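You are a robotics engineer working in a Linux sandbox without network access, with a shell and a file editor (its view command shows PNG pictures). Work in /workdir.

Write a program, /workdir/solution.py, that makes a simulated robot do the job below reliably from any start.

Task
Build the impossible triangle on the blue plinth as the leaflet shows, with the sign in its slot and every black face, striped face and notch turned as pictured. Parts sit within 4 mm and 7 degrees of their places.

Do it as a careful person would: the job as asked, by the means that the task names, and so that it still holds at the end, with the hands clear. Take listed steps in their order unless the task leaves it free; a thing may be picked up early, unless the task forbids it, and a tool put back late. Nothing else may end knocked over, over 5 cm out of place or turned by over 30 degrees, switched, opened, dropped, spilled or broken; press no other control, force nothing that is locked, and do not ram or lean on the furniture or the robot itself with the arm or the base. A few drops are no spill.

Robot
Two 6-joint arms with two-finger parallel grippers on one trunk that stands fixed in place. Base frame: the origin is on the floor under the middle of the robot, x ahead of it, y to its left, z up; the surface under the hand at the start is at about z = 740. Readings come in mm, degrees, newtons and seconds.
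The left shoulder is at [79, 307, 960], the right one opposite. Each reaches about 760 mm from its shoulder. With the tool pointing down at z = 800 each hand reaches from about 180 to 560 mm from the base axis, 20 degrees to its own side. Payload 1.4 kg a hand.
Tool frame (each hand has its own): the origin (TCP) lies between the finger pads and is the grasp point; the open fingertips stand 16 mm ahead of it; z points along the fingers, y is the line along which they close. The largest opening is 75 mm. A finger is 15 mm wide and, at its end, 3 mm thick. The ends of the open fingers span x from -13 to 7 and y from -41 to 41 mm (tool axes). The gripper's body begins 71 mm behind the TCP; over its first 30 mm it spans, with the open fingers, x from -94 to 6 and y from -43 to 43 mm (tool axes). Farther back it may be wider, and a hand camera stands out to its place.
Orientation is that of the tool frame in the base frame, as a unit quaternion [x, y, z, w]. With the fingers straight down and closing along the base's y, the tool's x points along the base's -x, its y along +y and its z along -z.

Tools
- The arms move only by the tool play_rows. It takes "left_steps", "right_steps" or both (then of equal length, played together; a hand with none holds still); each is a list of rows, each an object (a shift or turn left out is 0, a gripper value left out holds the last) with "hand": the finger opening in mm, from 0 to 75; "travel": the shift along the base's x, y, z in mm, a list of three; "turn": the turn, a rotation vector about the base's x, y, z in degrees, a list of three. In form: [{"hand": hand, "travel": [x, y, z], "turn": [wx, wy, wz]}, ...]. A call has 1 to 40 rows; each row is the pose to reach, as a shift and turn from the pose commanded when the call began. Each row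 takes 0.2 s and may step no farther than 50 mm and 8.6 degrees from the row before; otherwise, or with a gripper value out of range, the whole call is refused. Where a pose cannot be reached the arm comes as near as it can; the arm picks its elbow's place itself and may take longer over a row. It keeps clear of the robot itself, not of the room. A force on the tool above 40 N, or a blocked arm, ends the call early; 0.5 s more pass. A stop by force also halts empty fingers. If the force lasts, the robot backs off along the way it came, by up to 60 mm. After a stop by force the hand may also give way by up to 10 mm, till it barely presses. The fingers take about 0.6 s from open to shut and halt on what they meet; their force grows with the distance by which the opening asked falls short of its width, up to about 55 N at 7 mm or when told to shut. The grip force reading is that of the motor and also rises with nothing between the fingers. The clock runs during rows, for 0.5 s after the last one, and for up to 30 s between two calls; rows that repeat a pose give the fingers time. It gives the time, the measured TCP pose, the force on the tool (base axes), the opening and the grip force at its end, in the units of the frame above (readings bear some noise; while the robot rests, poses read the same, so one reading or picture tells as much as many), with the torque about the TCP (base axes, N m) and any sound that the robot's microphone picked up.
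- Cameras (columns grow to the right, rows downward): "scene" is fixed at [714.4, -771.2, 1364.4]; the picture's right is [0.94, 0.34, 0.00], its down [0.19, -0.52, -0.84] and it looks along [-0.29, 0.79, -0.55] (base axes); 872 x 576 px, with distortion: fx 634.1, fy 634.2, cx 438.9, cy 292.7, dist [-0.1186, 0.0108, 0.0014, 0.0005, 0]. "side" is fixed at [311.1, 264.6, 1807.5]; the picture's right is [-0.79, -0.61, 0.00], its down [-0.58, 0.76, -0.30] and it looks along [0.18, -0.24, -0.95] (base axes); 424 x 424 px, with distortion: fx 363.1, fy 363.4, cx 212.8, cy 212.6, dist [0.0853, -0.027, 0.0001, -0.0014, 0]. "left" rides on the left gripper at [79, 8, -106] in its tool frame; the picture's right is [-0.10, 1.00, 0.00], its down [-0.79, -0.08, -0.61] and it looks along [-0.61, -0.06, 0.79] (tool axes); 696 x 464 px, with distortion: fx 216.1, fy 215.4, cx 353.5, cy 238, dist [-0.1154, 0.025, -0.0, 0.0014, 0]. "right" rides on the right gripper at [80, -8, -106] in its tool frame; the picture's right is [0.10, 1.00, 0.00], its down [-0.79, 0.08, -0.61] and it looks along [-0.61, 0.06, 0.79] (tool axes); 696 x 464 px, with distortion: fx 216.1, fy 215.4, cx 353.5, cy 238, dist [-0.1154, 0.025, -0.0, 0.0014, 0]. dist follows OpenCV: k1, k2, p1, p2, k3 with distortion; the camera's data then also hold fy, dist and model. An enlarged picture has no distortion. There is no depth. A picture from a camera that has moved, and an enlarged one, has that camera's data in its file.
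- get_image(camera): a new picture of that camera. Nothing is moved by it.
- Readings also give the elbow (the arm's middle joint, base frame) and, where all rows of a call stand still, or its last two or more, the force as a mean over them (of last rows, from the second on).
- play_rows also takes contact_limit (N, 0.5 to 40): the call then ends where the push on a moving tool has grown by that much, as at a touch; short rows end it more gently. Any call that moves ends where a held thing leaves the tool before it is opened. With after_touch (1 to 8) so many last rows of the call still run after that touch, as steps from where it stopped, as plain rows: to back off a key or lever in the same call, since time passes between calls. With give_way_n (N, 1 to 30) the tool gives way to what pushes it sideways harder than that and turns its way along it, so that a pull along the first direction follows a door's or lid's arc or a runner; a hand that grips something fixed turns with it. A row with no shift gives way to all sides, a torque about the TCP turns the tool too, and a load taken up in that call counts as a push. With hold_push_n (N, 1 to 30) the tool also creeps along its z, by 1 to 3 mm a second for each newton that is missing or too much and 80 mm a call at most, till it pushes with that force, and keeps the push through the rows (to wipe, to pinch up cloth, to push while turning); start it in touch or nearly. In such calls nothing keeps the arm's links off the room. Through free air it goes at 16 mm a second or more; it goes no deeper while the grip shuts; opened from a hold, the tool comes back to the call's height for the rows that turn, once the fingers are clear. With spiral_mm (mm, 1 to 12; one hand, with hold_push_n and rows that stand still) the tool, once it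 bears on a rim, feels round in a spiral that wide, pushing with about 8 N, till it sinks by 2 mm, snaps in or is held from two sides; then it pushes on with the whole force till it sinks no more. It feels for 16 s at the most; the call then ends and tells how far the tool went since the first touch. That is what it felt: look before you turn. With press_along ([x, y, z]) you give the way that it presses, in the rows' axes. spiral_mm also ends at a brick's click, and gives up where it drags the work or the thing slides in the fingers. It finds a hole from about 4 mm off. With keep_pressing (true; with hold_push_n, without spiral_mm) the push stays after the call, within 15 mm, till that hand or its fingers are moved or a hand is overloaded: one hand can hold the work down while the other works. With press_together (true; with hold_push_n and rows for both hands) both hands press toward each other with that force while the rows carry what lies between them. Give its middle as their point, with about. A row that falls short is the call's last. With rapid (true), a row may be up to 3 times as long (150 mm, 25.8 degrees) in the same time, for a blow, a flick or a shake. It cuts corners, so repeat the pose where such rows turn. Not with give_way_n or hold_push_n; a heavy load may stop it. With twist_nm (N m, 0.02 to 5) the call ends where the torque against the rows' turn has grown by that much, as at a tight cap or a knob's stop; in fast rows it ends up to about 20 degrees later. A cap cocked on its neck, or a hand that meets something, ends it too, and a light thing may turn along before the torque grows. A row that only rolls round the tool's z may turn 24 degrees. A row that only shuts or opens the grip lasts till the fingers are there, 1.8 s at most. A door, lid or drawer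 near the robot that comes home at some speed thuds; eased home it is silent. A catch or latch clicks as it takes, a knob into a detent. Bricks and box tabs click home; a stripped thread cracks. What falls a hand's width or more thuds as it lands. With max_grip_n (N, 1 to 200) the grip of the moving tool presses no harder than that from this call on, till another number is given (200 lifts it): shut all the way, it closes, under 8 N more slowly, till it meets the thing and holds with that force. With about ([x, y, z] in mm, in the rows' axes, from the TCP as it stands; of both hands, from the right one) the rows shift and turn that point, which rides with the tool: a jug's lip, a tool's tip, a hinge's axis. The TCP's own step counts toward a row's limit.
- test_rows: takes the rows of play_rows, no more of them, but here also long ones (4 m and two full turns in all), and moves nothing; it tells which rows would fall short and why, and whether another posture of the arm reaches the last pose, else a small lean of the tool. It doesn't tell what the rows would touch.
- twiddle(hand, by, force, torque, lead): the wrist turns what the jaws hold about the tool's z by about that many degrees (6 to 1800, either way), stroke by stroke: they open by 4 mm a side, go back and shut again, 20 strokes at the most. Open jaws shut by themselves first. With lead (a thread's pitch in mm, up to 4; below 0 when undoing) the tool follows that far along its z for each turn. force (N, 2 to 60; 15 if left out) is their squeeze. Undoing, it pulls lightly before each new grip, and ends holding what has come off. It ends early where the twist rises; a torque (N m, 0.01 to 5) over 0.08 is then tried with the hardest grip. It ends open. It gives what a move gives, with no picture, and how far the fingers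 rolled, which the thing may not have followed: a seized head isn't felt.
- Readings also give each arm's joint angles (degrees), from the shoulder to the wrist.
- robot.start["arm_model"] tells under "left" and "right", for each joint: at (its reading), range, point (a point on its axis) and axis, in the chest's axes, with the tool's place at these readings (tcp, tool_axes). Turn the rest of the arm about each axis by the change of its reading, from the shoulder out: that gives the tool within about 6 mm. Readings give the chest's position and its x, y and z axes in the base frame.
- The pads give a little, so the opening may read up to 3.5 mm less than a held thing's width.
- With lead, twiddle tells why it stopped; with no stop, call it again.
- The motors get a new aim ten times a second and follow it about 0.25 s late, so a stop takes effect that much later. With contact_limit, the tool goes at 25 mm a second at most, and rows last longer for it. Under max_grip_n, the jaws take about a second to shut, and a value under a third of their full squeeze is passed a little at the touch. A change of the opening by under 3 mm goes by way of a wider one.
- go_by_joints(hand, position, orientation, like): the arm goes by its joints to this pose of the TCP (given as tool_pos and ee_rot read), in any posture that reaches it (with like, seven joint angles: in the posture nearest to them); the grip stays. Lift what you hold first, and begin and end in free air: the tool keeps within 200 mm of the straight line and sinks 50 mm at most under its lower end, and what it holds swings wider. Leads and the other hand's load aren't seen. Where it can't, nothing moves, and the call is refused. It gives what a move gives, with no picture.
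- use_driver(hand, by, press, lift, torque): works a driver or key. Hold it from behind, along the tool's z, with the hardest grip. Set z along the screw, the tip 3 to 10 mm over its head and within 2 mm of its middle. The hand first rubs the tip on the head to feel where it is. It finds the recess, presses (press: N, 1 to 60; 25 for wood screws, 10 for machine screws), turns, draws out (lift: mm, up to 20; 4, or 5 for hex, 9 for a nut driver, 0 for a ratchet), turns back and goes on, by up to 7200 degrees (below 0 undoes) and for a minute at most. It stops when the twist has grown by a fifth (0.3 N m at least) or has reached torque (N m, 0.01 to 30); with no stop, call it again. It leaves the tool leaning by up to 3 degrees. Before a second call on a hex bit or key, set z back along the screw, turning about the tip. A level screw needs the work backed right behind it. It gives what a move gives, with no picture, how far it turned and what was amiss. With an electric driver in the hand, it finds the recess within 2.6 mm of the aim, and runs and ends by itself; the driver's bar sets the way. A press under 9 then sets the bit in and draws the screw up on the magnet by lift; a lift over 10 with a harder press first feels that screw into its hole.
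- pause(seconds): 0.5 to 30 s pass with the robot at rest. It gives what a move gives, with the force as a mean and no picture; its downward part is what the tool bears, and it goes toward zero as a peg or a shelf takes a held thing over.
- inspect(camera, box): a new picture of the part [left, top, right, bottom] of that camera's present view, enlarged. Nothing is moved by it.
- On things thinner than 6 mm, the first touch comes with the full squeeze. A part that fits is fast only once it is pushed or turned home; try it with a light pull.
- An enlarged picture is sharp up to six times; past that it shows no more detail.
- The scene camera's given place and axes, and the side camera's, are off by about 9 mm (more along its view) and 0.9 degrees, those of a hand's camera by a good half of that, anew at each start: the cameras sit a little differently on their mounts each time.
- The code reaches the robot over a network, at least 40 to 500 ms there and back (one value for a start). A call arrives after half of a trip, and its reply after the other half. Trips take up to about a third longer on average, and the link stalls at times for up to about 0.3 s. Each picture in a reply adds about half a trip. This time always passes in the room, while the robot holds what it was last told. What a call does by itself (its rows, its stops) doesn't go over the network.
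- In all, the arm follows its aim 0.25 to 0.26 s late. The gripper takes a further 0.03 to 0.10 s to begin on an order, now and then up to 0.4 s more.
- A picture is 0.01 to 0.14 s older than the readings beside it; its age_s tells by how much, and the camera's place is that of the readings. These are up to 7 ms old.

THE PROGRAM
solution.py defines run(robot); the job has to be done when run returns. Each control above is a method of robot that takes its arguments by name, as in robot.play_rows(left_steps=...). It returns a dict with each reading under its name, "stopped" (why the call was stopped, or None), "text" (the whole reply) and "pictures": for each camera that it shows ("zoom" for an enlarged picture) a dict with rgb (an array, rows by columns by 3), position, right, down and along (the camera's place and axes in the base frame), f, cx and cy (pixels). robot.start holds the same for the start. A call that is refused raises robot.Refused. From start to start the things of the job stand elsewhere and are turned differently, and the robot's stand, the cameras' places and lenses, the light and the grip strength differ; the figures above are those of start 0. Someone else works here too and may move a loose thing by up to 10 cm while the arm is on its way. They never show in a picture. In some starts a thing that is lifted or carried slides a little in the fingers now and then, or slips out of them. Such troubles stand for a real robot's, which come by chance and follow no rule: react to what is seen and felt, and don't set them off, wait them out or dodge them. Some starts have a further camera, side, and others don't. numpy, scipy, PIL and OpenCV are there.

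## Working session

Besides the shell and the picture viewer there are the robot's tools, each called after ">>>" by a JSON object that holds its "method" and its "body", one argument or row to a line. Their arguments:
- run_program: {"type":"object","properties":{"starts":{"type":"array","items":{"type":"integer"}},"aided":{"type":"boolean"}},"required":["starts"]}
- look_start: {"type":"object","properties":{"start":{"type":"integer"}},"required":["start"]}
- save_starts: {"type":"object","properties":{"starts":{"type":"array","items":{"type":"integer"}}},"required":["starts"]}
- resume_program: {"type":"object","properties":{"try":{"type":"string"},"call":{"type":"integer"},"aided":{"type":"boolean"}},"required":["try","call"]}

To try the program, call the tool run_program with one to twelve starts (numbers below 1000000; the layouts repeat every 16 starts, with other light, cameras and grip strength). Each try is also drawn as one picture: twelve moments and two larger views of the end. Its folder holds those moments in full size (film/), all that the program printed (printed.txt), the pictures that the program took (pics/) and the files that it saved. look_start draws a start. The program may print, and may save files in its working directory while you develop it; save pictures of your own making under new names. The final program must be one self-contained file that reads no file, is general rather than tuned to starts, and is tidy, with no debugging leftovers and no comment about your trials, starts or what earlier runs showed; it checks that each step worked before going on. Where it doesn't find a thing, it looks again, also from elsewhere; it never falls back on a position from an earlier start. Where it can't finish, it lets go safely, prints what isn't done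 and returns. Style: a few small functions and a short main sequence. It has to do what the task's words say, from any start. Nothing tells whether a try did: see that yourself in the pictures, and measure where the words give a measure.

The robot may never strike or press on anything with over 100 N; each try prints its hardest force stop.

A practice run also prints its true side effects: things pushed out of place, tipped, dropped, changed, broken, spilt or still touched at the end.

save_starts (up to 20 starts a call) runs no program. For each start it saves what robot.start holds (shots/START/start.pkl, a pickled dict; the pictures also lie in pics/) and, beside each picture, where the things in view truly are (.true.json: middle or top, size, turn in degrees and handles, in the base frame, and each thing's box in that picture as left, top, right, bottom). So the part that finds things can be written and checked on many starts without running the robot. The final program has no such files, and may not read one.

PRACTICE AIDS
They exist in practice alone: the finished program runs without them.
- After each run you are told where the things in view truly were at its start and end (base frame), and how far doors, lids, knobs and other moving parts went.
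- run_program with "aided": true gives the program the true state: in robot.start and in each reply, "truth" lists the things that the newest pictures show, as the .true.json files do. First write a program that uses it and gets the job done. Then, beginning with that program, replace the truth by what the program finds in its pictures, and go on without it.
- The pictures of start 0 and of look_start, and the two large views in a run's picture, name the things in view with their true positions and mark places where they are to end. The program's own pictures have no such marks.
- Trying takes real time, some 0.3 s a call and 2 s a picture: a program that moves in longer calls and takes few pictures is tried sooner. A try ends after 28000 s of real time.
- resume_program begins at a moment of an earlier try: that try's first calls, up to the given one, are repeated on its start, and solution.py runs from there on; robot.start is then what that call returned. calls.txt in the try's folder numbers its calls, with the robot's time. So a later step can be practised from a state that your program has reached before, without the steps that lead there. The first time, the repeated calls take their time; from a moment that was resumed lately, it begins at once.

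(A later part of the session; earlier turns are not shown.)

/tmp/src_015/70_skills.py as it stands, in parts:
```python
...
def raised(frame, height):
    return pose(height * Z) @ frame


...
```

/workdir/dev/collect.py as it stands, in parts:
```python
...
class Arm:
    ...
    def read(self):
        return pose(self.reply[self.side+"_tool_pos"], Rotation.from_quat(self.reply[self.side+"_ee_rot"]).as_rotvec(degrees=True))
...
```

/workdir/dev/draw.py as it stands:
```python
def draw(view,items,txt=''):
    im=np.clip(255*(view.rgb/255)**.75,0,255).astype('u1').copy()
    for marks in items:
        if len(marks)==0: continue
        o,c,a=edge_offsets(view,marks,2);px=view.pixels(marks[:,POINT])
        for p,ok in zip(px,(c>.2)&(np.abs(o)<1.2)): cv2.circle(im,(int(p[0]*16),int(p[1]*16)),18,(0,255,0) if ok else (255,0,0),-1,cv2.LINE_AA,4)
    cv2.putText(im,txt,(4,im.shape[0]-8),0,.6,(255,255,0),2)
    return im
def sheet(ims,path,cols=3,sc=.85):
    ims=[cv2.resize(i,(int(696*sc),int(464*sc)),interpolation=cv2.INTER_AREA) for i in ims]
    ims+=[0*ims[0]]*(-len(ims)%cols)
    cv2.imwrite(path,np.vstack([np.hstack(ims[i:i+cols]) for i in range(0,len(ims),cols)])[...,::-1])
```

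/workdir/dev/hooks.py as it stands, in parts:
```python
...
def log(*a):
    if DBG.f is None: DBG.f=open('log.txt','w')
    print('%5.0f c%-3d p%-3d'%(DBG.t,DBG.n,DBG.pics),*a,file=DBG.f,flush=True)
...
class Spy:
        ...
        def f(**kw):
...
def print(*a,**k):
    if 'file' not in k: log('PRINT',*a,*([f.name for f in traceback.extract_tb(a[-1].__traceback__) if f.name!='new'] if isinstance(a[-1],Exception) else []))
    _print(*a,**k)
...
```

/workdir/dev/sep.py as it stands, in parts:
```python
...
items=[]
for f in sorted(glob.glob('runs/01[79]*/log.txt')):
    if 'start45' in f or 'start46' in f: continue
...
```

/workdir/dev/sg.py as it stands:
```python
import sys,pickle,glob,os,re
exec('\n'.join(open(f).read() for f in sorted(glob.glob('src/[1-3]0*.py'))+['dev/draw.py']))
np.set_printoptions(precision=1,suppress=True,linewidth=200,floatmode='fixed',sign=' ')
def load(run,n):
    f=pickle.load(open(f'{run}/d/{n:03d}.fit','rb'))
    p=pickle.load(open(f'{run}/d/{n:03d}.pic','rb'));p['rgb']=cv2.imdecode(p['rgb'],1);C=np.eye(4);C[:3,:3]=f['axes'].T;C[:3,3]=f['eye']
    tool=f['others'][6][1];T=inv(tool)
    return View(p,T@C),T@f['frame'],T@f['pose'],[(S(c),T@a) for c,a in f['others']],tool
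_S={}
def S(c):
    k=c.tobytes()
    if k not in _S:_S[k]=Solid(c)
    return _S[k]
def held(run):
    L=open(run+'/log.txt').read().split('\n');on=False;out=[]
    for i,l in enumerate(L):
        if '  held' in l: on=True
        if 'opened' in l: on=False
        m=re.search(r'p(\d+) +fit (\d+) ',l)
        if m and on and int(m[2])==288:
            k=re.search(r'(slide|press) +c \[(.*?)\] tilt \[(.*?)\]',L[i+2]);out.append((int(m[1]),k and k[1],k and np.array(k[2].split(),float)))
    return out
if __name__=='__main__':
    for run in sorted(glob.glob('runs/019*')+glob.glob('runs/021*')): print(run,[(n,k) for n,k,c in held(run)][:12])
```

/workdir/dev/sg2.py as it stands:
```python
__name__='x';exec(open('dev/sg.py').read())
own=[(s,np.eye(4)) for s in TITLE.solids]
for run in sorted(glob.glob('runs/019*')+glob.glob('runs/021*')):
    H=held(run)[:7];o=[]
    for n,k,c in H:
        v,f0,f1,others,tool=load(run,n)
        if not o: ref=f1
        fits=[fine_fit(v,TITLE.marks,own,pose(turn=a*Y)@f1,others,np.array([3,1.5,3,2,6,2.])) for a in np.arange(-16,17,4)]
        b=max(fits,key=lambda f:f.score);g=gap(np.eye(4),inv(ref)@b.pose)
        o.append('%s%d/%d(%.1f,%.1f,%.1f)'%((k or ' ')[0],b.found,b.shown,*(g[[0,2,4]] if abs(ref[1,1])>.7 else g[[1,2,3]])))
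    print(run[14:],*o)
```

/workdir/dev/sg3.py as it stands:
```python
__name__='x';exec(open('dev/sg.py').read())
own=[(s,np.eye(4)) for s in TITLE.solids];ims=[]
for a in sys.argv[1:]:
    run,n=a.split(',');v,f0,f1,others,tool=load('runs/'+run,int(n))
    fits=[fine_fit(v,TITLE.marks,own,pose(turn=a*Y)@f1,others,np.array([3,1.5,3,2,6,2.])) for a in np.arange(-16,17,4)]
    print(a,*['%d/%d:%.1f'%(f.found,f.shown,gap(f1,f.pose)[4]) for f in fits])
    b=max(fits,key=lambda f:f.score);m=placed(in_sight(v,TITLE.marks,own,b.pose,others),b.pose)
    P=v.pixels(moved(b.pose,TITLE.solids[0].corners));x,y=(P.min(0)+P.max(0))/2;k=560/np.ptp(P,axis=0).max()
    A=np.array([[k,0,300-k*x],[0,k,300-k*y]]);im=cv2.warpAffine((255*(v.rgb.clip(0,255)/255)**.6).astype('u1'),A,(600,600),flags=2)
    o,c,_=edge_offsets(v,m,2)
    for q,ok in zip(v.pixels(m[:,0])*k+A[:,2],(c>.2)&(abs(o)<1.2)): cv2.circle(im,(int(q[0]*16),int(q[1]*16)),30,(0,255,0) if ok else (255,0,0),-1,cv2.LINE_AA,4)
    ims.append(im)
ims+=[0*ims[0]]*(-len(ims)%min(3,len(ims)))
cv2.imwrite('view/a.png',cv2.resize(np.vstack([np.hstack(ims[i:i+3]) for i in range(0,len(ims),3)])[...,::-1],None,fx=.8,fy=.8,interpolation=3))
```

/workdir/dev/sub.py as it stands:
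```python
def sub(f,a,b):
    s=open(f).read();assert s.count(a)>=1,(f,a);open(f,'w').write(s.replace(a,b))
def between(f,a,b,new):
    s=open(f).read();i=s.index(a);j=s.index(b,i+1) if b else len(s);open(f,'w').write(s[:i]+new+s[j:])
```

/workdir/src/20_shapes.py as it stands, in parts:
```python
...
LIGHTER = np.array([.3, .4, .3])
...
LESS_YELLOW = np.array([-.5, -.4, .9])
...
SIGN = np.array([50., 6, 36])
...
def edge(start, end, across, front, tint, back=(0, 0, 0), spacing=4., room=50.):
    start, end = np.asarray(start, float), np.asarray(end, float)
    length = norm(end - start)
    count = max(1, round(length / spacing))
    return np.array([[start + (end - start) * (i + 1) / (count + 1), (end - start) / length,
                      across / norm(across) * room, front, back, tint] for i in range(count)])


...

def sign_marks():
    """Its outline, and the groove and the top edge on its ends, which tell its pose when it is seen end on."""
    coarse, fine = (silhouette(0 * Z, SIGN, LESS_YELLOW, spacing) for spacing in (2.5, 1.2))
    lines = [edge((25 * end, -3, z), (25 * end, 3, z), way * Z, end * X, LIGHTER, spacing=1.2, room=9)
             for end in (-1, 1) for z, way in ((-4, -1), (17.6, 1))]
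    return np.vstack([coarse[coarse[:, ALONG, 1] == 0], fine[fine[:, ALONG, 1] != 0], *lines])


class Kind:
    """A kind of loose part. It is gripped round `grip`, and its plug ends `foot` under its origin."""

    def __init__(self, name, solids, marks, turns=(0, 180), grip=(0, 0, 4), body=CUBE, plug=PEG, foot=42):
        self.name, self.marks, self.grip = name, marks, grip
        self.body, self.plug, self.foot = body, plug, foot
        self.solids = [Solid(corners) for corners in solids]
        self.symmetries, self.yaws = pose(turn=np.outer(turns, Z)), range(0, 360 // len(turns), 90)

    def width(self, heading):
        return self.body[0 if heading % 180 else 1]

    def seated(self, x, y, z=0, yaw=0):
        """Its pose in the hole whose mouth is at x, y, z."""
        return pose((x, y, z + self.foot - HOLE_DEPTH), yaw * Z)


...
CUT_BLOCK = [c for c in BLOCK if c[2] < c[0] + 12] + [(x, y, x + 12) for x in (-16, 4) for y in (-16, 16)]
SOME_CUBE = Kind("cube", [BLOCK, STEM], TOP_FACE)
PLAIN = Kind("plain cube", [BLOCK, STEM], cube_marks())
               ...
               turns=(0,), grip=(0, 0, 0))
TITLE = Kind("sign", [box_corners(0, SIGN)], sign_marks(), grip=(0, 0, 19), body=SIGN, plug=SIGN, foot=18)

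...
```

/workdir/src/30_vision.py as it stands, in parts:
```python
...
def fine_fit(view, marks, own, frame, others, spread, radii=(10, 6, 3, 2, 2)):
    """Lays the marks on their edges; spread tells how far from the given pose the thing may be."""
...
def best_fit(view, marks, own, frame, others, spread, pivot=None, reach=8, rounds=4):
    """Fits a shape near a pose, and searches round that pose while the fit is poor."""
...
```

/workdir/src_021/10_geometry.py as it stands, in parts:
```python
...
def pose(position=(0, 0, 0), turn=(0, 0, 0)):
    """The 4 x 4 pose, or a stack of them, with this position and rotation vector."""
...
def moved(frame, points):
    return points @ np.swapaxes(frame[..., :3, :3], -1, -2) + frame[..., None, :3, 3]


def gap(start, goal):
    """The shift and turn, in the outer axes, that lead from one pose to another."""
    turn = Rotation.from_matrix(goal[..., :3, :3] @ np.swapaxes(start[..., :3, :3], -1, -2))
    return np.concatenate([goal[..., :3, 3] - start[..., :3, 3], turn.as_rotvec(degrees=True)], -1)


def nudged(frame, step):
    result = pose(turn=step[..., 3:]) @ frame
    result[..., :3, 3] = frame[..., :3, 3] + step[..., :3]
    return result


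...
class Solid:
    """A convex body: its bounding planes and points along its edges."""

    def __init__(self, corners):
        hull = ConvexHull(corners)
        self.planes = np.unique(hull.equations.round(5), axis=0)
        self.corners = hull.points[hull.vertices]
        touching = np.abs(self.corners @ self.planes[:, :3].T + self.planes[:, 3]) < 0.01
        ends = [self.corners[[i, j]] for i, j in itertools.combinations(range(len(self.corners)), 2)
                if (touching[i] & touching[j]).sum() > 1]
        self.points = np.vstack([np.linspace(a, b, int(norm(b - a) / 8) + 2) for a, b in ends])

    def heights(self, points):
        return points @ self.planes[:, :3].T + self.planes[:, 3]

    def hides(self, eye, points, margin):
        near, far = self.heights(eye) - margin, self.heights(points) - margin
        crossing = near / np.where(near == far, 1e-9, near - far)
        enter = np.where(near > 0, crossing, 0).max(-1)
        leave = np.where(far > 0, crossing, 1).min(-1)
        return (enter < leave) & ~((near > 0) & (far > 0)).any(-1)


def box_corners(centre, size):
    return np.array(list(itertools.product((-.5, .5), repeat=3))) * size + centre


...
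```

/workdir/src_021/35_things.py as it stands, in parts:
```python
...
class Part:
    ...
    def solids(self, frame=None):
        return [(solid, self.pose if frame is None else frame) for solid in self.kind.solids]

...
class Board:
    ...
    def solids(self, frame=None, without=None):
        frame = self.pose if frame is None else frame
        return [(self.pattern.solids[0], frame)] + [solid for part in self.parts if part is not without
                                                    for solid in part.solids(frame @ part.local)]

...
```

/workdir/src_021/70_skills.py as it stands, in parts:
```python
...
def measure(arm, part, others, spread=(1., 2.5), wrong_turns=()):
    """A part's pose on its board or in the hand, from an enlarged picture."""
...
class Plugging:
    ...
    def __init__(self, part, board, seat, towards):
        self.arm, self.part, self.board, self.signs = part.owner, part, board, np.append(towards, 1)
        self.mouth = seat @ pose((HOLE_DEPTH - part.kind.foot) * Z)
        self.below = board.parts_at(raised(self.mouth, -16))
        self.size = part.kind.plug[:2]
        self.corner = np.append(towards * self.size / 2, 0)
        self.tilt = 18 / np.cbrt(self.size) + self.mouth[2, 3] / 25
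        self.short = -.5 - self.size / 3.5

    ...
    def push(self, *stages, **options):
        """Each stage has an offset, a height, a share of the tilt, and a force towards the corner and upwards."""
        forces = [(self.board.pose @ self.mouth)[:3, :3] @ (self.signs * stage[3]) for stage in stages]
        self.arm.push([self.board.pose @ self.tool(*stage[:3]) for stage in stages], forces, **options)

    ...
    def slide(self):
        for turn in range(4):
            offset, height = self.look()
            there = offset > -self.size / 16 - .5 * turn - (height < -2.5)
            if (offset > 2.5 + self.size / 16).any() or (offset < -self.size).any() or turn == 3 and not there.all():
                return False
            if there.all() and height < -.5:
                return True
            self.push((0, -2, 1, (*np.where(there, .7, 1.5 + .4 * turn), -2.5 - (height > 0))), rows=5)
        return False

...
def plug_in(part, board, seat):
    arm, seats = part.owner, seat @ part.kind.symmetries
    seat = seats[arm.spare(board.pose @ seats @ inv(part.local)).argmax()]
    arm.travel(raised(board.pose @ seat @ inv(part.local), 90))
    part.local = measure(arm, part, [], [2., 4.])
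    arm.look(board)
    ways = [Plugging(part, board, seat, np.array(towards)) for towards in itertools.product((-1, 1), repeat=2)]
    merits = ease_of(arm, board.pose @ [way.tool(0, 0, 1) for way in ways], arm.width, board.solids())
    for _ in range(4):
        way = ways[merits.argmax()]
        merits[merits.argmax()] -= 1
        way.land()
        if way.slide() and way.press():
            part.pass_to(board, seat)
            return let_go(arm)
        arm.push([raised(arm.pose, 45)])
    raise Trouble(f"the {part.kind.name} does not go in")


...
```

View /workdir/view/a.png

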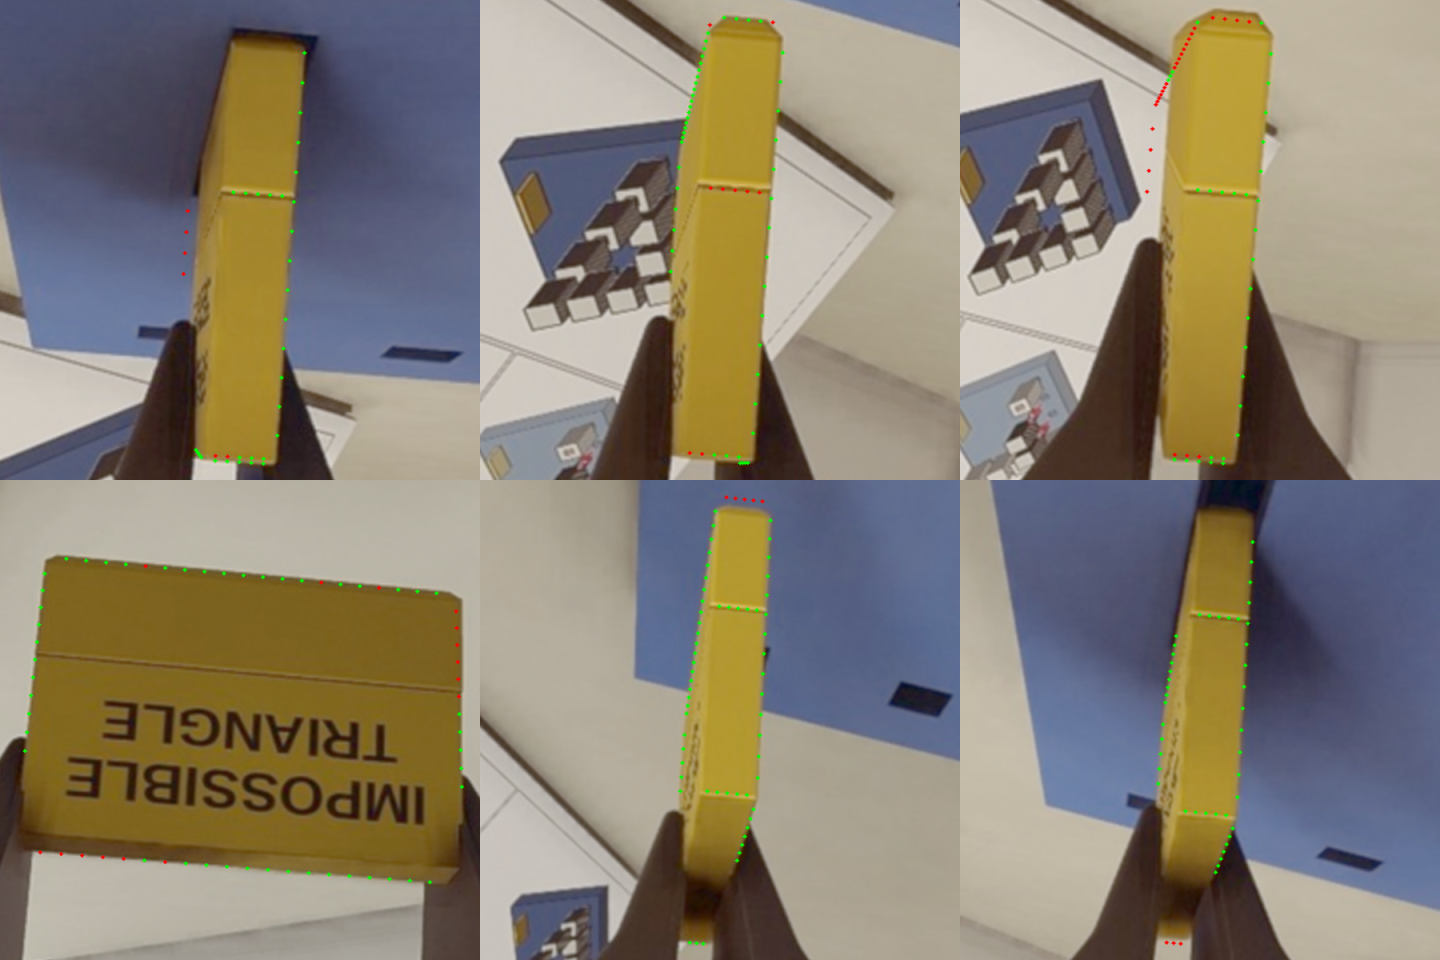

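```bash
cd /workdir && python3 - <<'E'
exec(open('dev/sub.py').read())
between('src/10_geometry.py','        ends = [self.corners','    def heights','''        self.edges = [(*self.corners[[i, j]], self.planes[touching[i] & touching[j], :3])
                      for i, j in itertools.combinations(range(len(self.corners)), 2) if sum(touching[i] & touching[j]) > 1]
        self.points = np.vstack([np.linspace(a, b, int(norm(b - a) / 8) + 2) for a, b, _ in self.edges])

''')
sub('src/10_geometry.py','its bounding planes and points along its edges','its bounding planes, its edges with their faces\' normals, and points along these')
between('src/20_shapes.py','def sign_marks','class Kind','''def sign_marks():
    """Its outline, and the groove and the top edge on its ends, which tell its pose when it is seen end on."""
    contour = [edge(a, b, front + back, front, LESS_YELLOW, back, np.sqrt(norm(b - a)) / 2.2)
               for a, b, normals in Solid(CHAMFERED_PLATE).edges for front, back in (normals, normals[::-1])]
    return np.vstack(contour + [edge((25 * end, -3, z), (25 * end, 3, z), way * Z, end * X, LIGHTER, spacing=1, room=9)
                                for end in (-1, 1) for z, way in ((-4, -1), (17.6, 1))])


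''')
sub('src/20_shapes.py','SOME_CUBE = ','CHAMFERED_PLATE = [*box_corners(.6 * Z, SIGN - 1.2 * Z), *box_corners(0, SIGN - (2.4, 2.4, 0))]\nSOME_CUBE = ')
sub('src/20_shapes.py','[box_corners(0, SIGN)], sign_marks','[CHAMFERED_PLATE], sign_marks')
E
python3 dev/sg2.py; python3 dev/sg3.py 021_start5010,30 021_start5010,33 021_start5010,74 019_start47,21 021_start1012,29 021_start3004,27
```

```text
33  49/50(0.6,-0.4,-1.3)  45/50(0.7,-0.2,-1.2) s43/48(0.5,-1.1,-2.2) s41/43(0.9,-0.6,-2.0) s40/41(0.7,-0.8,-2.0) s41/44(0.8,-0.7,-2.0) p28/29(0.9,-0.6,-1.8)
35  62/63(0.7,-0.7,-1.8)  61/63(0.6,-0.7,-1.7)  59/63(0.6,-0.8,-1.8) s57/58(0.4,-0.7,-1.5) s41/47(0.8,-0.7,-1.7) p52/54(1.0,-0.6,-2.1)  61/63(0.5,-0.8,-2.1)
36  46/57(-0.2,-0.2,-2.8)  54/57(0.2,-0.3,-2.6) s23/39(0.9,-0.4,2.3) s26/38(-0.6,-0.1,-4.5) s29/37(-0.3,-0.2,-4.8) p23/26(-0.1,-0.2,-1.4)
37  60/61(-2.1,0.9,0.3)  61/61(-2.3,1.1,0.2) s49/52(-2.7,1.4,0.2) s38/39(-2.5,1.1,0.4) p23/23(-1.5,0.7,0.2)
38  49/57(0.1,-0.5,-2.6)  46/57(0.3,-0.6,-2.7) s29/41(-0.1,-0.2,-2.0) s32/39(-0.4,0.0,-2.1) s29/35(0.3,-1.2,-10.9) p26/28(-0.5,-0.6,-7.8)
39  59/59(-0.3,-0.5,-2.1)  59/59(-0.2,-0.7,-2.1) s56/57(-0.9,-0.3,-1.9) s51/51(-1.0,-0.2,-2.0) p43/43(-2.6,0.6,-0.9)
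40  54/60(0.2,-0.4,1.5)  57/60(0.4,-0.3,1.6) s45/51(-0.4,-0.6,2.2) s39/42(0.8,-0.1,1.6) p20/21(-0.0,-0.2,1.7)
42  54/62(-1.6,-0.8,0.7)  58/62(-1.8,-0.9,0.5) s53/59(-1.6,-0.4,1.6) s40/47(-1.3,-0.7,0.7) p25/25(-1.6,-1.2,-0.5)
43  57/61(-0.1,-0.4,-1.3)  58/62(0.5,-0.8,-1.1) s42/43(-0.4,-0.5,-0.7) s39/39(-0.4,-0.3,-1.1) s37/38(-0.5,-0.3,-1.1) p27/27(-0.7,-0.1,-0.5)
45
46  56/63(-0.3,-0.7,1.8)  61/63(-0.9,-1.0,1.7) s52/56(-0.1,-0.7,1.5) s39/39(-0.1,-0.8,1.4) p22/23(0.4,-0.3,1.1)
47  50/57(-0.2,-0.2,-2.5)  45/57(0.2,-0.2,-3.0) s31/41(-0.3,-0.0,-2.9) s27/34(-0.0,-0.5,-11.8) p23/27(-0.4,-0.1,-1.8)
1005  60/63(-1.3,0.2,0.2)  57/62(-1.8,0.3,-0.0) s46/47(-2.2,0.3,0.1) s36/37(-2.0,0.4,-0.1) p28/28(-2.2,0.4,0.1)
1008  61/62(-1.7,0.3,0.1)  62/62(-1.6,0.3,0.3) s54/55(-2.0,0.4,0.2) s36/36(-2.3,0.6,-0.1) p28/28(-2.4,0.6,0.1)
1012  64/64(2.0,0.7,-0.5)  63/64(2.3,0.9,-0.5) s51/51(2.5,1.0,-0.6) s36/36(2.6,1.0,-0.5) p30/30(2.6,1.0,-0.6)
1014  49/49(-0.1,-1.3,1.6)  48/49(-0.7,-0.6,1.2) s48/49(-0.7,-0.4,1.0) s39/39(-0.6,-1.0,1.8) s32/32(-0.8,-0.8,1.6) p26/26(-0.6,-1.0,1.8)
2005  54/58(-1.0,-0.1,-0.2)  57/58(-0.8,-0.3,0.2) s46/47(-1.3,-0.1,0.3) s39/39(-0.6,-0.8,0.9) p27/27(-0.7,-0.7,0.8)
2007  58/60(0.6,-0.2,1.3)  60/60(0.3,-0.3,1.3) s51/51(1.0,-0.1,1.0) s50/50(0.9,-0.2,1.0) p52/52(0.9,-0.2,1.0)  61/61(0.3,-0.3,1.2) s52/52(1.0,-0.1,1.0)
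2009  57/60(-1.7,0.3,0.0)  58/60(-1.9,0.3,0.1) s50/52(-2.0,0.3,0.2) s41/41(-2.1,0.4,0.2) p19/19(0.2,0.1,0.1)
3003  64/64(-0.3,-0.8,1.5)  58/64(-0.9,-0.4,0.8) s54/57(-0.7,-0.7,1.6) s49/49(-0.6,-0.8,1.8) s48/49(-0.6,-0.8,1.7) p29/29(-0.8,-0.6,1.5)
3004  61/61(-1.6,0.4,-0.4)  58/61(-1.8,0.5,-0.2) s46/46(-1.8,-3.0,-1.7) s42/42(-2.0,-2.8,-1.8) p23/23(-1.2,-3.1,-0.9)
4014  58/61(0.3,-0.3,1.3)  56/61(0.4,-0.3,1.2) s51/53(1.0,-0.1,1.1) s38/38(0.8,-0.2,1.1) p21/21(-1.0,-0.5,1.3)
4015  53/57(-0.4,-0.3,-1.2)  60/61(-0.3,-0.2,-1.3) s43/43(-0.8,-0.1,-1.1) s37/37(-0.7,-0.2,-1.1) p21/21(0.1,-0.3,-1.5)
5010  57/63(1.2,-0.2,-0.7)  60/63(1.1,-0.2,-0.8) s51/57(1.1,-0.2,-0.8) s46/50(1.3,-0.2,-0.8) p36/39(3.0,0.9,-7.3)  61/65(2.8,1.2,-6.8) s58/65(2.9,1.0,-7.1)
021_start5010,30 15/39:-15.1 16/35:-5.5 16/32:-4.1 17/33:-3.2 21/35:2.2 36/39:6.1 37/41:9.4 33/36:9.4 29/52:11.5
021_start5010,33 25/62:-13.7 24/62:-11.1 31/61:-3.7 36/63:-0.1 40/64:1.0 61/65:5.6 58/65:5.7 60/65:5.9 42/65:7.6
021_start5010,74 23/61:-14.9 22/63:-11.8 23/63:-8.9 25/65:-3.0 25/65:-2.4 30/59:4.6 29/60:6.0 18/60:7.3 14/59:14.7
019_start47,21 18/49:-15.1 22/54:-10.8 29/59:-3.9 44/57:2.2 44/57:2.2 45/57:2.5 44/57:2.8 32/57:8.1 22/57:16.4
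021_start1012,29 29/55:-15.6 30/54:-11.1 39/56:-3.0 63/64:0.7 63/64:0.7 63/64:0.7 62/64:0.7 48/64:3.4 42/65:9.2
021_start3004,27 27/45:-10.4 29/47:-8.4 38/46:-3.0 46/46:-1.8 46/46:-1.8 36/62:4.0 37/63:5.7 38/63:6.2 30/65:14.6
```

View /workdir/view/a.png

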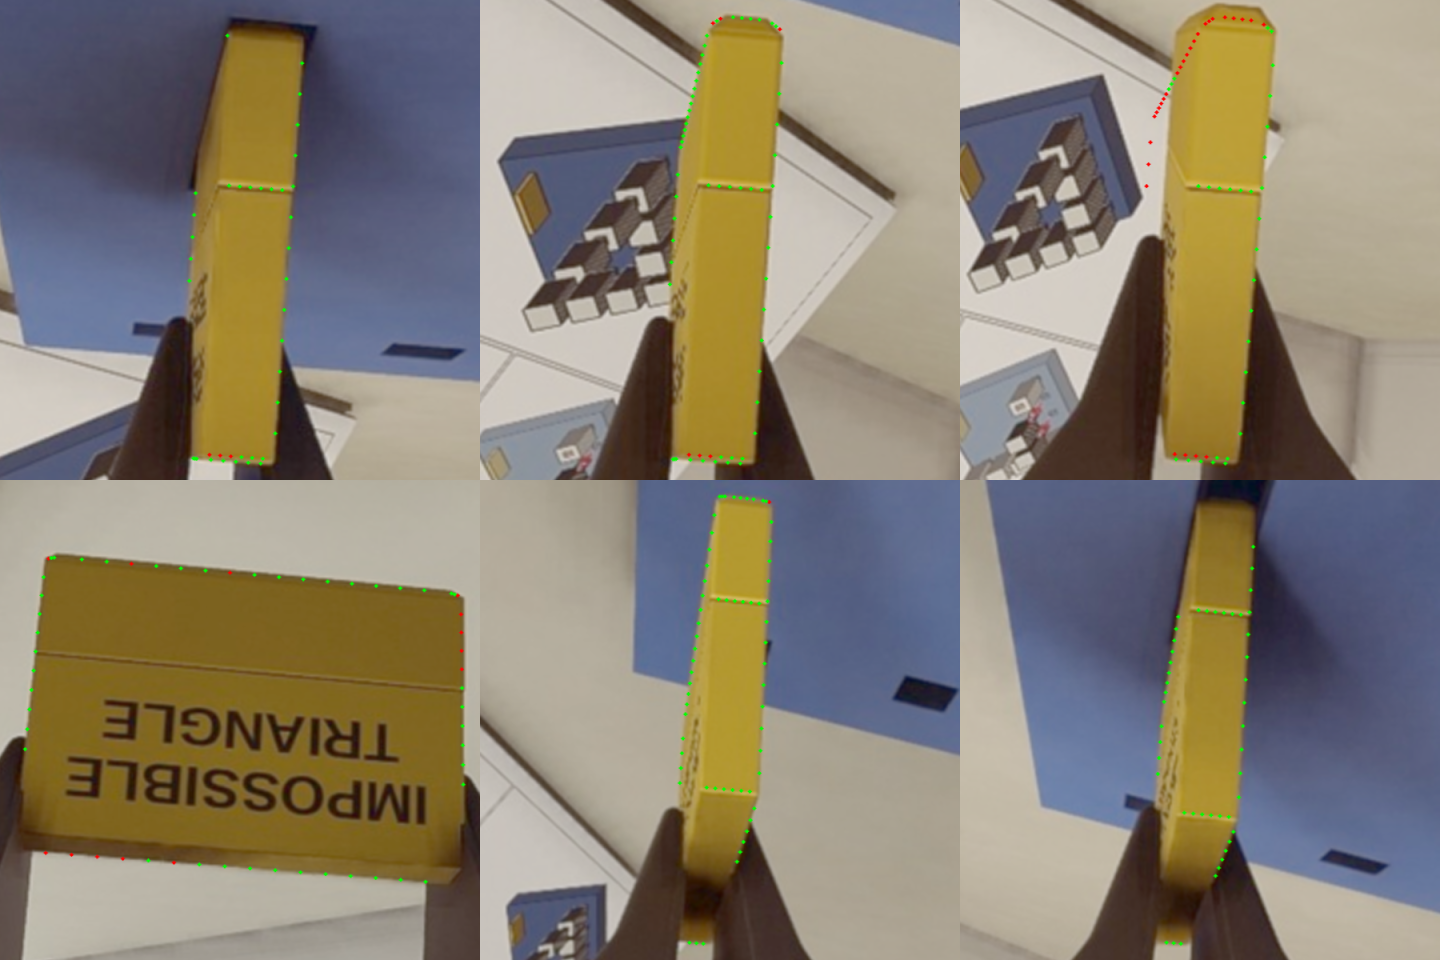

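```bash
cd /workdir && cat > dev/sg4.py <<'E'
__name__='x';exec(open('dev/sg.py').read())
own=[(s,np.eye(4)) for s in TITLE.solids]
def fit(v,f,others,sp): return best_fit(v,TITLE.marks,own,f,others,np.repeat(sp,3),(f[:,3]*[1,1,0,1])[:3],reach=4)
rng=np.random.default_rng(0);R={}
foot=lambda f:moved(f,np.array([[25,0,-18.],[-25,0,-18]]))
for run in sorted(glob.glob('runs/019*')+glob.glob('runs/021*')):
    H=held(run)[:24];o=[]
    for i,(n,k,c) in enumerate(H):
        v,f0,f1,others,tool=load(run,n)
        if not o: ref=f1;cur=f0
        b=fit(v,cur,others,[.3,.6] if k else [1,2.] if i else [2,4.]);cur=b.pose;g=gap(np.eye(4),inv(ref)@b.pose)
        o.append('%s%d/%d(%.1f,%.1f,%.1f)'%((k or ' ')[0],b.found,b.shown,*(g[[0,2,4]] if abs(ref[1,1])>.7 else g[[1,2,3]])))
        if i==1:
          for sp in([1,2.],[2,4.]):
            for _ in range(6):
                F=pose(rng.uniform(-4,4,3)*[1,0,1],rng.uniform(-10,10)*Y)@cur;h=fit(v,F,others,sp);e=norm(foot(h.pose)-foot(cur),axis=1).max()
                R.setdefault(sp[0],[]).append((e,h.share))
    if len(sys.argv)>1: print(run[14:],*o)
for k,r in R.items():
    r=np.array(r);print(k,'err',np.percentile(r[:,0],[50,70,80,90,95]),'share of bad',np.sort(r[r[:,0]>3,1]*100).round().astype(int))
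E
time python3 dev/sg4.py 1
```

```text
33  49/50(0.7,-0.2,-1.2)  44/50(0.5,-0.5,-1.3) s44/50(0.5,-0.5,-1.3) s40/41(0.8,-0.6,-1.9) s41/43(0.8,-0.7,-2.0) s41/44(0.8,-0.7,-2.0) p27/28(0.8,-0.7,-1.9)
35  59/63(0.8,-0.7,-1.8)  60/62(0.7,-0.6,-1.6)  59/63(0.7,-0.8,-1.9) s55/59(0.8,-0.6,-1.6) s41/48(0.9,-0.6,-1.7) p52/54(1.0,-0.5,-2.1)  59/62(0.8,-0.6,-2.1) s47/47(0.9,-0.7,-2.3) s35/35(1.0,-0.7,-2.3) p28/28(1.1,-0.5,-2.1)
36  46/57(-0.1,-0.2,-2.9)  53/57(0.2,-0.2,-2.7) s24/39(-0.3,-0.1,-3.1) s24/37(-0.6,-0.1,-3.6) s29/37(-0.6,-0.1,-3.9) p23/26(-0.5,-0.2,-3.9)
37  59/61(-2.2,0.9,0.3)  60/60(-2.3,1.1,0.2) s48/53(-2.4,0.9,0.6) s35/38(-2.3,0.9,0.7) p23/23(-2.3,1.0,0.3)
38  46/57(0.4,-0.6,-3.1)  46/57(0.4,-0.8,-2.6) s28/41(0.0,-0.2,-0.7) s31/39(-0.0,-0.2,-1.7) s29/36(-0.0,-0.2,-2.5) p25/28(-0.1,-0.3,-2.5)
39  60/60(-0.4,-0.5,-2.1)  60/60(-0.4,-0.6,-2.1) s55/57(-0.7,-0.5,-1.9) s50/51(-0.9,-0.4,-1.9) p39/39(-0.9,-0.2,-1.4)
40  54/60(0.3,-0.4,1.5)  57/60(0.4,-0.3,1.5) s47/53(0.3,-0.3,1.9) s36/40(0.5,-0.3,1.8) p20/21(0.4,-0.1,1.6)
42  59/65(-1.0,-0.3,1.5)  59/62(-1.7,-0.9,0.4) s51/56(-1.9,-0.8,0.6) s38/44(-1.8,-0.8,0.7) p19/21(-1.8,-0.8,0.3)
43  56/61(-0.2,-0.4,-1.2)  56/61(0.2,-0.7,-0.9) s42/43(-0.0,-0.6,-0.8) s39/39(-0.2,-0.4,-1.0) s37/38(-0.3,-0.4,-1.1) p21/21(-0.3,-0.2,-0.6)
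45
46  55/63(-0.2,-0.7,1.7)  61/63(-0.6,-0.9,1.5) s52/55(-0.4,-0.9,1.5) s39/39(-0.2,-0.8,1.4) p22/23(-0.3,-0.6,1.2)
47  46/57(-0.2,-0.2,-2.5)  49/57(0.3,-0.2,-3.0) s27/39(0.2,-0.2,-3.0) s25/34(0.7,-0.4,-3.7) p22/27(0.3,-0.5,-3.6)
1005  58/62(-1.4,0.2,-0.0)  57/62(-1.9,0.3,0.0) s45/47(-2.0,0.3,0.1) s36/37(-2.1,0.4,-0.0) p28/28(-2.1,0.4,0.1)
1008  59/62(-1.9,0.4,0.1)  61/62(-1.9,0.3,0.3) s55/55(-1.9,0.4,0.2) s35/35(-2.2,0.6,-0.0) p28/28(-2.3,0.6,0.1)
1012  64/64(2.2,0.8,-0.5)  62/64(2.4,1.0,-0.5) s51/51(2.6,1.0,-0.6) s36/36(2.7,1.1,-0.5) p30/30(2.7,1.0,-0.6)
1014  49/49(-0.1,-1.3,1.7)  50/50(0.0,-1.4,1.7) s47/48(-0.1,-1.3,1.8) s33/33(-0.3,-1.3,1.9) s29/29(-0.4,-1.2,1.8) p26/26(-0.5,-1.1,1.8)
2005  54/58(-1.6,0.5,-0.4)  57/58(-1.7,0.5,-0.3) s47/48(-1.7,0.5,-0.2) s43/44(-1.7,0.5,-0.2) p26/27(-1.7,0.5,-0.2)
2007  57/60(0.6,-0.2,1.2)  60/60(0.4,-0.3,1.3) s49/49(0.7,-0.2,1.1) s48/48(0.8,-0.2,1.0) p51/51(0.9,-0.2,1.0)  60/60(0.4,-0.3,1.2) s49/49(0.7,-0.2,1.1) s48/48(0.8,-0.2,1.1) p34/34(0.9,-0.1,1.3)
2009  57/60(-1.8,0.3,0.1)  57/60(-2.0,0.3,0.1) s50/52(-2.1,0.4,0.2) s41/41(-2.1,0.4,0.2) p19/19(-2.1,0.4,0.2)
3003  64/64(-0.4,-0.8,1.5)  59/64(-0.5,-0.8,1.5) s54/57(-0.6,-0.7,1.7) s48/48(-0.7,-0.8,1.8) s47/47(-0.7,-0.8,1.8) p29/29(-0.7,-0.7,1.6)
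3004  59/61(-1.9,0.5,-0.3)  58/61(-1.9,0.5,-0.1) s44/47(-2.5,-2.4,-2.2) s42/42(-2.3,-2.6,-1.9) p23/23(-2.3,-2.8,-0.8)
4014  57/61(0.4,-0.3,1.3)  55/61(0.5,-0.3,1.2) s51/54(0.7,-0.2,1.1) s38/38(0.8,-0.2,1.1) p22/22(0.7,0.0,1.1)
4015  48/53(-0.6,-0.2,-1.2)  59/61(-0.4,-0.2,-1.3) s43/43(-0.6,-0.2,-1.1) s37/37(-0.7,-0.2,-1.1) p22/22(-0.7,-0.1,-1.3)
5010  56/63(1.3,-0.1,-0.7)  60/63(1.2,-0.2,-0.9) s49/57(1.2,-0.2,-0.8) s46/51(1.3,-0.2,-0.9) p21/36(1.9,-0.5,-3.9)  58/65(2.7,1.0,-7.1) s59/65(2.8,1.0,-7.1) s58/65(2.8,1.0,-7.0)  58/65(3.0,1.0,-7.2) s46/56(2.9,1.0,-7.1) s44/53(2.9,1.0,-7.0) s42/52(2.8,1.1,-6.8) s41/51(2.5,0.9,-7.1) p17/35(3.4,1.2,-9.5)  47/63(4.8,3.2,-18.7) s54/60(4.9,3.2,-18.7) s56/63(4.9,3.3,-18.5) s51/59(4.8,3.3,-18.2) s49/59(4.8,3.3,-18.2)  52/63(5.2,3.4,-18.4)  53/63(5.5,3.3,-18.7) s55/63(5.5,3.4,-18.4) s51/58(5.3,3.5,-18.2) s52/57(5.3,3.5,-18.1)
1 err [ 0.5  2.2  3.0  4.1  5.1] share of bad [  63   63   67   68   68   70   70   71   71   74   75   75   76   77   80   81   84   86   86   88   89   90   93   98   98   98  100]
2 err [ 0.1  0.7  1.7  3.1  3.7] share of bad [ 69  70  73  74  78  81  83  84  85  85  86  86  87  88  88  88  88  98]
real	0m8.053s
user	0m8.033s
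sys	0m0.067s
```

```bash
cd /workdir && cat > dev/sg5.py <<'E'
__name__='x';exec(open('dev/sg.py').read())
own=[(s,np.eye(4)) for s in TITLE.solids];M=TITLE.marks
def A(v,f,others,sp): return best_fit(v,M,own,f,others,np.repeat(sp,3),(f[:,3]*[1,1,0,1])[:3],reach=4)
def B(v,f,others,sp,N=8):
    b=A(v,f,others,sp)
    for _ in range(N):
        h=fine_fit(v,M,own,nudged(b.pose,rng.normal(size=6)*[3,0,3,0,4,0]),others,2*np.repeat([2,4.],3))
        if h.score>b.score+4:b=h
    return b
def C(v,f,others,sp): return A(v,A(v,f,others,sp).pose,others,sp)
def D(v,f,others,sp): return B(v,f,others,sp,20)
rng=np.random.default_rng(0);R={}
foot=lambda f:moved(f,np.array([[25,0,-18.],[-25,0,-18]]))
for run in sorted(glob.glob('runs/019*')+glob.glob('runs/021*')):
    for i,(n,k,c) in enumerate(held(run)[:2]):
        v,f0,f1,others,tool=load(run,n)
        if not i: cur=f0
        cur=A(v,cur,others,[2,4.]).pose
        if i==1:
            for _ in range(5):
                F=pose(rng.uniform(-4,4,3)*[1,0,1],rng.uniform(-10,10)*Y)@cur
                for g in (A,B,C,D):
                    h=g(v,F,others,[2,4.]);e=norm(foot(h.pose)-foot(cur),axis=1).max();R.setdefault((g.__name__,abs(cur[1,1])>.7),[]).append((e,h.share))
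for k,r in R.items():
    r=np.array(r);print(k,len(r),'err',np.percentile(r[:,0],[50,70,80,90,95,100]),'share of bad',np.sort(r[r[:,0]>2,1]*100).round().astype(int))
E
time python3 dev/sg5.py
```

```text
('A', np.True_) 100 err [ 0.1  0.4  1.3  2.4  3.2  7.4] share of bad [  69   71   72   73   75   85   87   88   95   98   98  100]
('B', np.True_) 100 err [  0.1   0.2   0.4   1.8   3.1  14.9] share of bad [  82   82   85   87   88   95   98   98  100]
('C', np.True_) 100 err [ 0.0  0.0  0.1  0.4  1.4  8.5] share of bad [  82   88   88  100]
('D', np.True_) 100 err [  0.1   0.1   0.3   2.3   3.7  14.9] share of bad [  81   86   87   95   96   96  100  100  100  100  100]
('A', np.False_) 15 err [ 0.1  2.8  3.5  3.7  3.8  4.1] share of bad [ 71  83  88  90  90]
('B', np.False_) 15 err [ 0.1  0.2  0.2  2.3  3.8  4.2] share of bad [ 70  88]
('C', np.False_) 15 err [ 0.1  0.2  0.9  3.7  3.7  3.7] share of bad [ 85  85  85]
('D', np.False_) 15 err [ 0.1  0.1  0.1  0.2  0.2  0.3] share of bad []
real	0m24.753s
user	0m24.784s
sys	0m0.048s
```

```bash
cd /workdir && cat > dev/sg6.py <<'E'
__name__='x';exec(open('dev/sg.py').read())
own=[(s,np.eye(4)) for s in TITLE.solids]
def fit(v,f,others,sp): return best_fit(v,TITLE.marks,own,f,others,np.repeat(sp,3),(f[:,3]*[1,1,0,1])[:3],reach=4)
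for run in sorted(glob.glob('runs/019*')+glob.glob('runs/021*')):
    H=held(run)[:14];o=[];W=[(int(m[1]),np.array([*map(float,m[2].split()),1]),m[3]) for m in re.finditer(r'p(\d+) +WAY \[(.*?)\] outward (\S+)',open(run+'/log.txt').read())];last=None
    for i,(n,k,c) in enumerate(H):
        v,f0,f1,others,tool=load(run,n)
        if not i: cur=f0
        cur=fit(v,cur,others,[.3,.6] if k else [1,2.] if i else [2,4.]).pose
        if k:
            w=[w for w in W if w[0]<n][-1];s=w[1];P=np.array([[25,3,-18]])*s
            if w is not last: o.append('| out'+w[2]);last=w
            o.append('%s(%.1f,%.1f,%.1f)'%(k[0],*(c+s*(moved(inv(f1)@cur,P)-P)[0])))
    print(run[14:],*o)
E
python3 dev/sg6.py
```

```text
33 | out-1 s(-15.2,-0.6,-0.5) s(-10.9,-0.1,-1.3) s(-5.4,-0.2,-1.1) s(-0.6,-0.3,-0.9) p(1.4,0.6,-10.3)
35 | out1 s(-22.9,0.3,-2.8) s(-5.7,0.3,-4.5) p(-2.5,-0.1,-0.4) | out-1 s(-7.9,0.3,-2.4) s(0.9,0.4,-5.6) p(0.6,-0.3,-12.6)
36 | out-1 s(-15.0,-2.3,-3.6) s(-7.1,-0.4,-3.9) s(-2.6,-0.3,-4.0) p(-0.1,-0.3,-13.3)
37 | out-1 s(-14.0,-1.9,-0.7) s(-1.6,0.1,-4.9) p(0.2,-0.4,-14.1)
38 | out-1 s(-13.8,-1.3,-3.4) s(-5.2,-1.4,-4.3) s(0.4,-1.2,-3.9) p(-0.1,-1.2,-12.3)
39 | out-1 s(-13.2,-1.8,-1.1) s(-3.9,0.3,-6.7) p(-0.8,0.5,-14.3)
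40 | out1 s(-16.6,-0.4,-2.9) s(-2.1,0.1,-3.5) p(0.3,0.1,-13.5)
42 | out1 s(-14.3,0.2,-2.6) s(-1.1,0.5,-3.7) p(-0.6,0.5,-13.1)
43 | out-1 s(-13.6,0.3,-3.7) s(-5.4,-0.1,-5.1) s(-2.7,-0.0,-5.0) p(-0.4,-0.4,-13.4)
45
46 | out-1 s(-17.4,-2.7,-0.8) s(-4.3,0.0,-6.1) p(-1.0,-0.3,-14.1)
47 | out-1 s(-10.3,-1.2,-2.7) s(0.4,-1.0,-5.1) p(0.3,-0.9,-14.1)
1005 | out-1 s(-12.2,0.4,-2.8) s(1.7,0.7,-5.2) p(0.4,-0.4,-13.0)
1008 | out-1 s(-12.8,-2.8,-0.3) s(1.3,0.5,-5.0) p(0.4,-0.3,-12.8)
1012 | out-1 s(-9.6,0.3,-1.8) s(1.0,0.4,-5.4) p(0.6,-0.4,-12.5)
1014 | out-1 s(-15.2,-2.6,-0.9) s(-4.9,0.0,-3.3) s(0.4,0.0,-3.7) p(0.0,-0.4,-12.2)
2005 | out-1 s(-12.2,-0.4,-1.5) s(-2.8,-0.1,-2.5) p(1.3,-0.5,-12.2)
2007 | out-1 s(-12.4,-0.2,-3.3) s(-3.2,0.1,-5.0) p(-7.9,-0.3,-1.9) | out-1 s(-11.9,-0.2,-3.5) s(-1.8,0.2,-5.0) p(-0.1,0.5,-13.7)
2009 | out-1 s(-12.6,-1.8,-0.5) s(-1.3,0.3,-3.6) p(0.5,-0.4,-13.3)
3003 | out-1 s(-13.0,-2.0,-0.4) s(-4.3,-0.2,-2.8) s(-2.4,-0.0,-2.7) p(0.6,-0.5,-11.9)
3004 | out-1 s(-13.5,-0.2,-0.8) s(-2.9,0.2,-5.6) p(0.3,-0.8,-13.8)
4014 | out-1 s(-17.2,-2.2,-0.5) s(-2.5,0.2,-5.3) p(-0.5,-0.5,-13.8)
4015 | out-1 s(-10.5,-0.1,-3.2) s(0.7,-0.0,-4.9) p(0.4,-0.4,-13.8)
5010 | out1 s(-18.2,0.3,-3.2) s(-4.9,0.3,-4.2) p(1.0,0.6,-5.5) | out-1 s(-9.3,-1.4,1.8) s(1.2,2.4,1.4) | out1 s(-20.1,-0.1,-4.8) s(-15.0,0.4,-6.5) s(-10.6,0.4,-6.9) s(-9.0,0.6,-7.0) p(1.1,-0.3,-10.4)
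```

```bash
cd /workdir && python3 - <<'E'
exec(open('dev/sub.py').read())
f='src/70_skills.py'
sub(f,'self.short = -.5 - self.size / 3.5','self.short = -.5 - np.minimum(self.size, 26) / 3.5')
sub(f,'there = offset > -self.size / 16 - .5 * turn - (height < -2.5)','there = offset > -.75 - .5 * turn - (height < -2.5)')
sub(f,'''        arm.push([raised(arm.pose, 45)])
''','''        arm.push([raised(arm.pose, 45)])
        part.local = measure(arm, part, board.solids(), [2., 4.])
''')
import re,glob,numpy as np
for run in sorted(glob.glob('runs/01[79]*')+glob.glob('runs/021*')):
    on=0;o=[]
    for l in open(run+'/log.txt'):
        if 'GRASP' in l: kind=l.split()[4]
        if '  held' in l: on=1
        if 'opened' in l: on=0
        m=re.search(r'p(\d+) +meas \[(.*)\]',l)
        if m and on:
            g=np.array(m[2].split(),float)
            if np.linalg.norm(g[:3])>(2.8 if on==1 else 1.5) or np.linalg.norm(g[3:])>(7 if on==1 else 2.5): o.append('%s#%d:%.1f/%.1f'%(kind[:2],on,np.linalg.norm(g[:3]),np.linalg.norm(g[3:])))
            on+=1
    print(run[5:],*o[:10])
E
ls runs/021_start3004; cat runs/021_start3004/printed.txt
```

```text
017_start16 no#10:8.5/5.1
017_start18 si#1:3.0/0.6
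017_start22
017_start23
017_start25 pl#1:4.0/2.2
017_start28
019_start33 so#1:3.1/4.2 so#3:1.9/2.1 pl#1:2.8/2.7
019_start35 si#2:1.8/1.6 pl#1:3.4/2.0
019_start36 so#3:1.3/4.3
019_start37 si#1:2.8/0.9 si#2:1.6/1.3 pl#3:1.6/3.3
019_start38 pl#3:2.8/2.4
019_start39
019_start40 so#2:2.4/3.1
019_start42
019_start43 pl#1:2.8/1.6 pl#2:0.4/3.4 pl#1:3.8/4.9 pl#1:4.2/3.8 pl#2:2.6/2.5
019_start45
019_start46 pl#1:3.9/3.1
019_start47 pl#3:2.7/0.8 pl#1:3.9/6.2
021_start1005
021_start1008
021_start1012 so#1:3.6/6.0
021_start1014 pl#1:4.2/3.7
021_start2005
021_start2007
021_start2009 no#3:0.8/2.6
021_start3003 pl#3:3.4/1.0 pl#4:0.9/3.9 pl#1:4.6/5.8
021_start3004 si#4:2.1/1.3
021_start4014 pl#2:5.2/4.0 pl#4:3.0/2.0 pl#6:1.1/3.3 pl#1:3.6/3.5
021_start4015
021_start5010 si#9:1.5/1.7 si#15:6.4/2.5 si#101:1.0/4.1
calls.txt
d
film
film.png
log.txt
pics
printed.txt
solution.py
The triangle is built.
ran to end, robot time 667.8 real 1092 cpu 40
```

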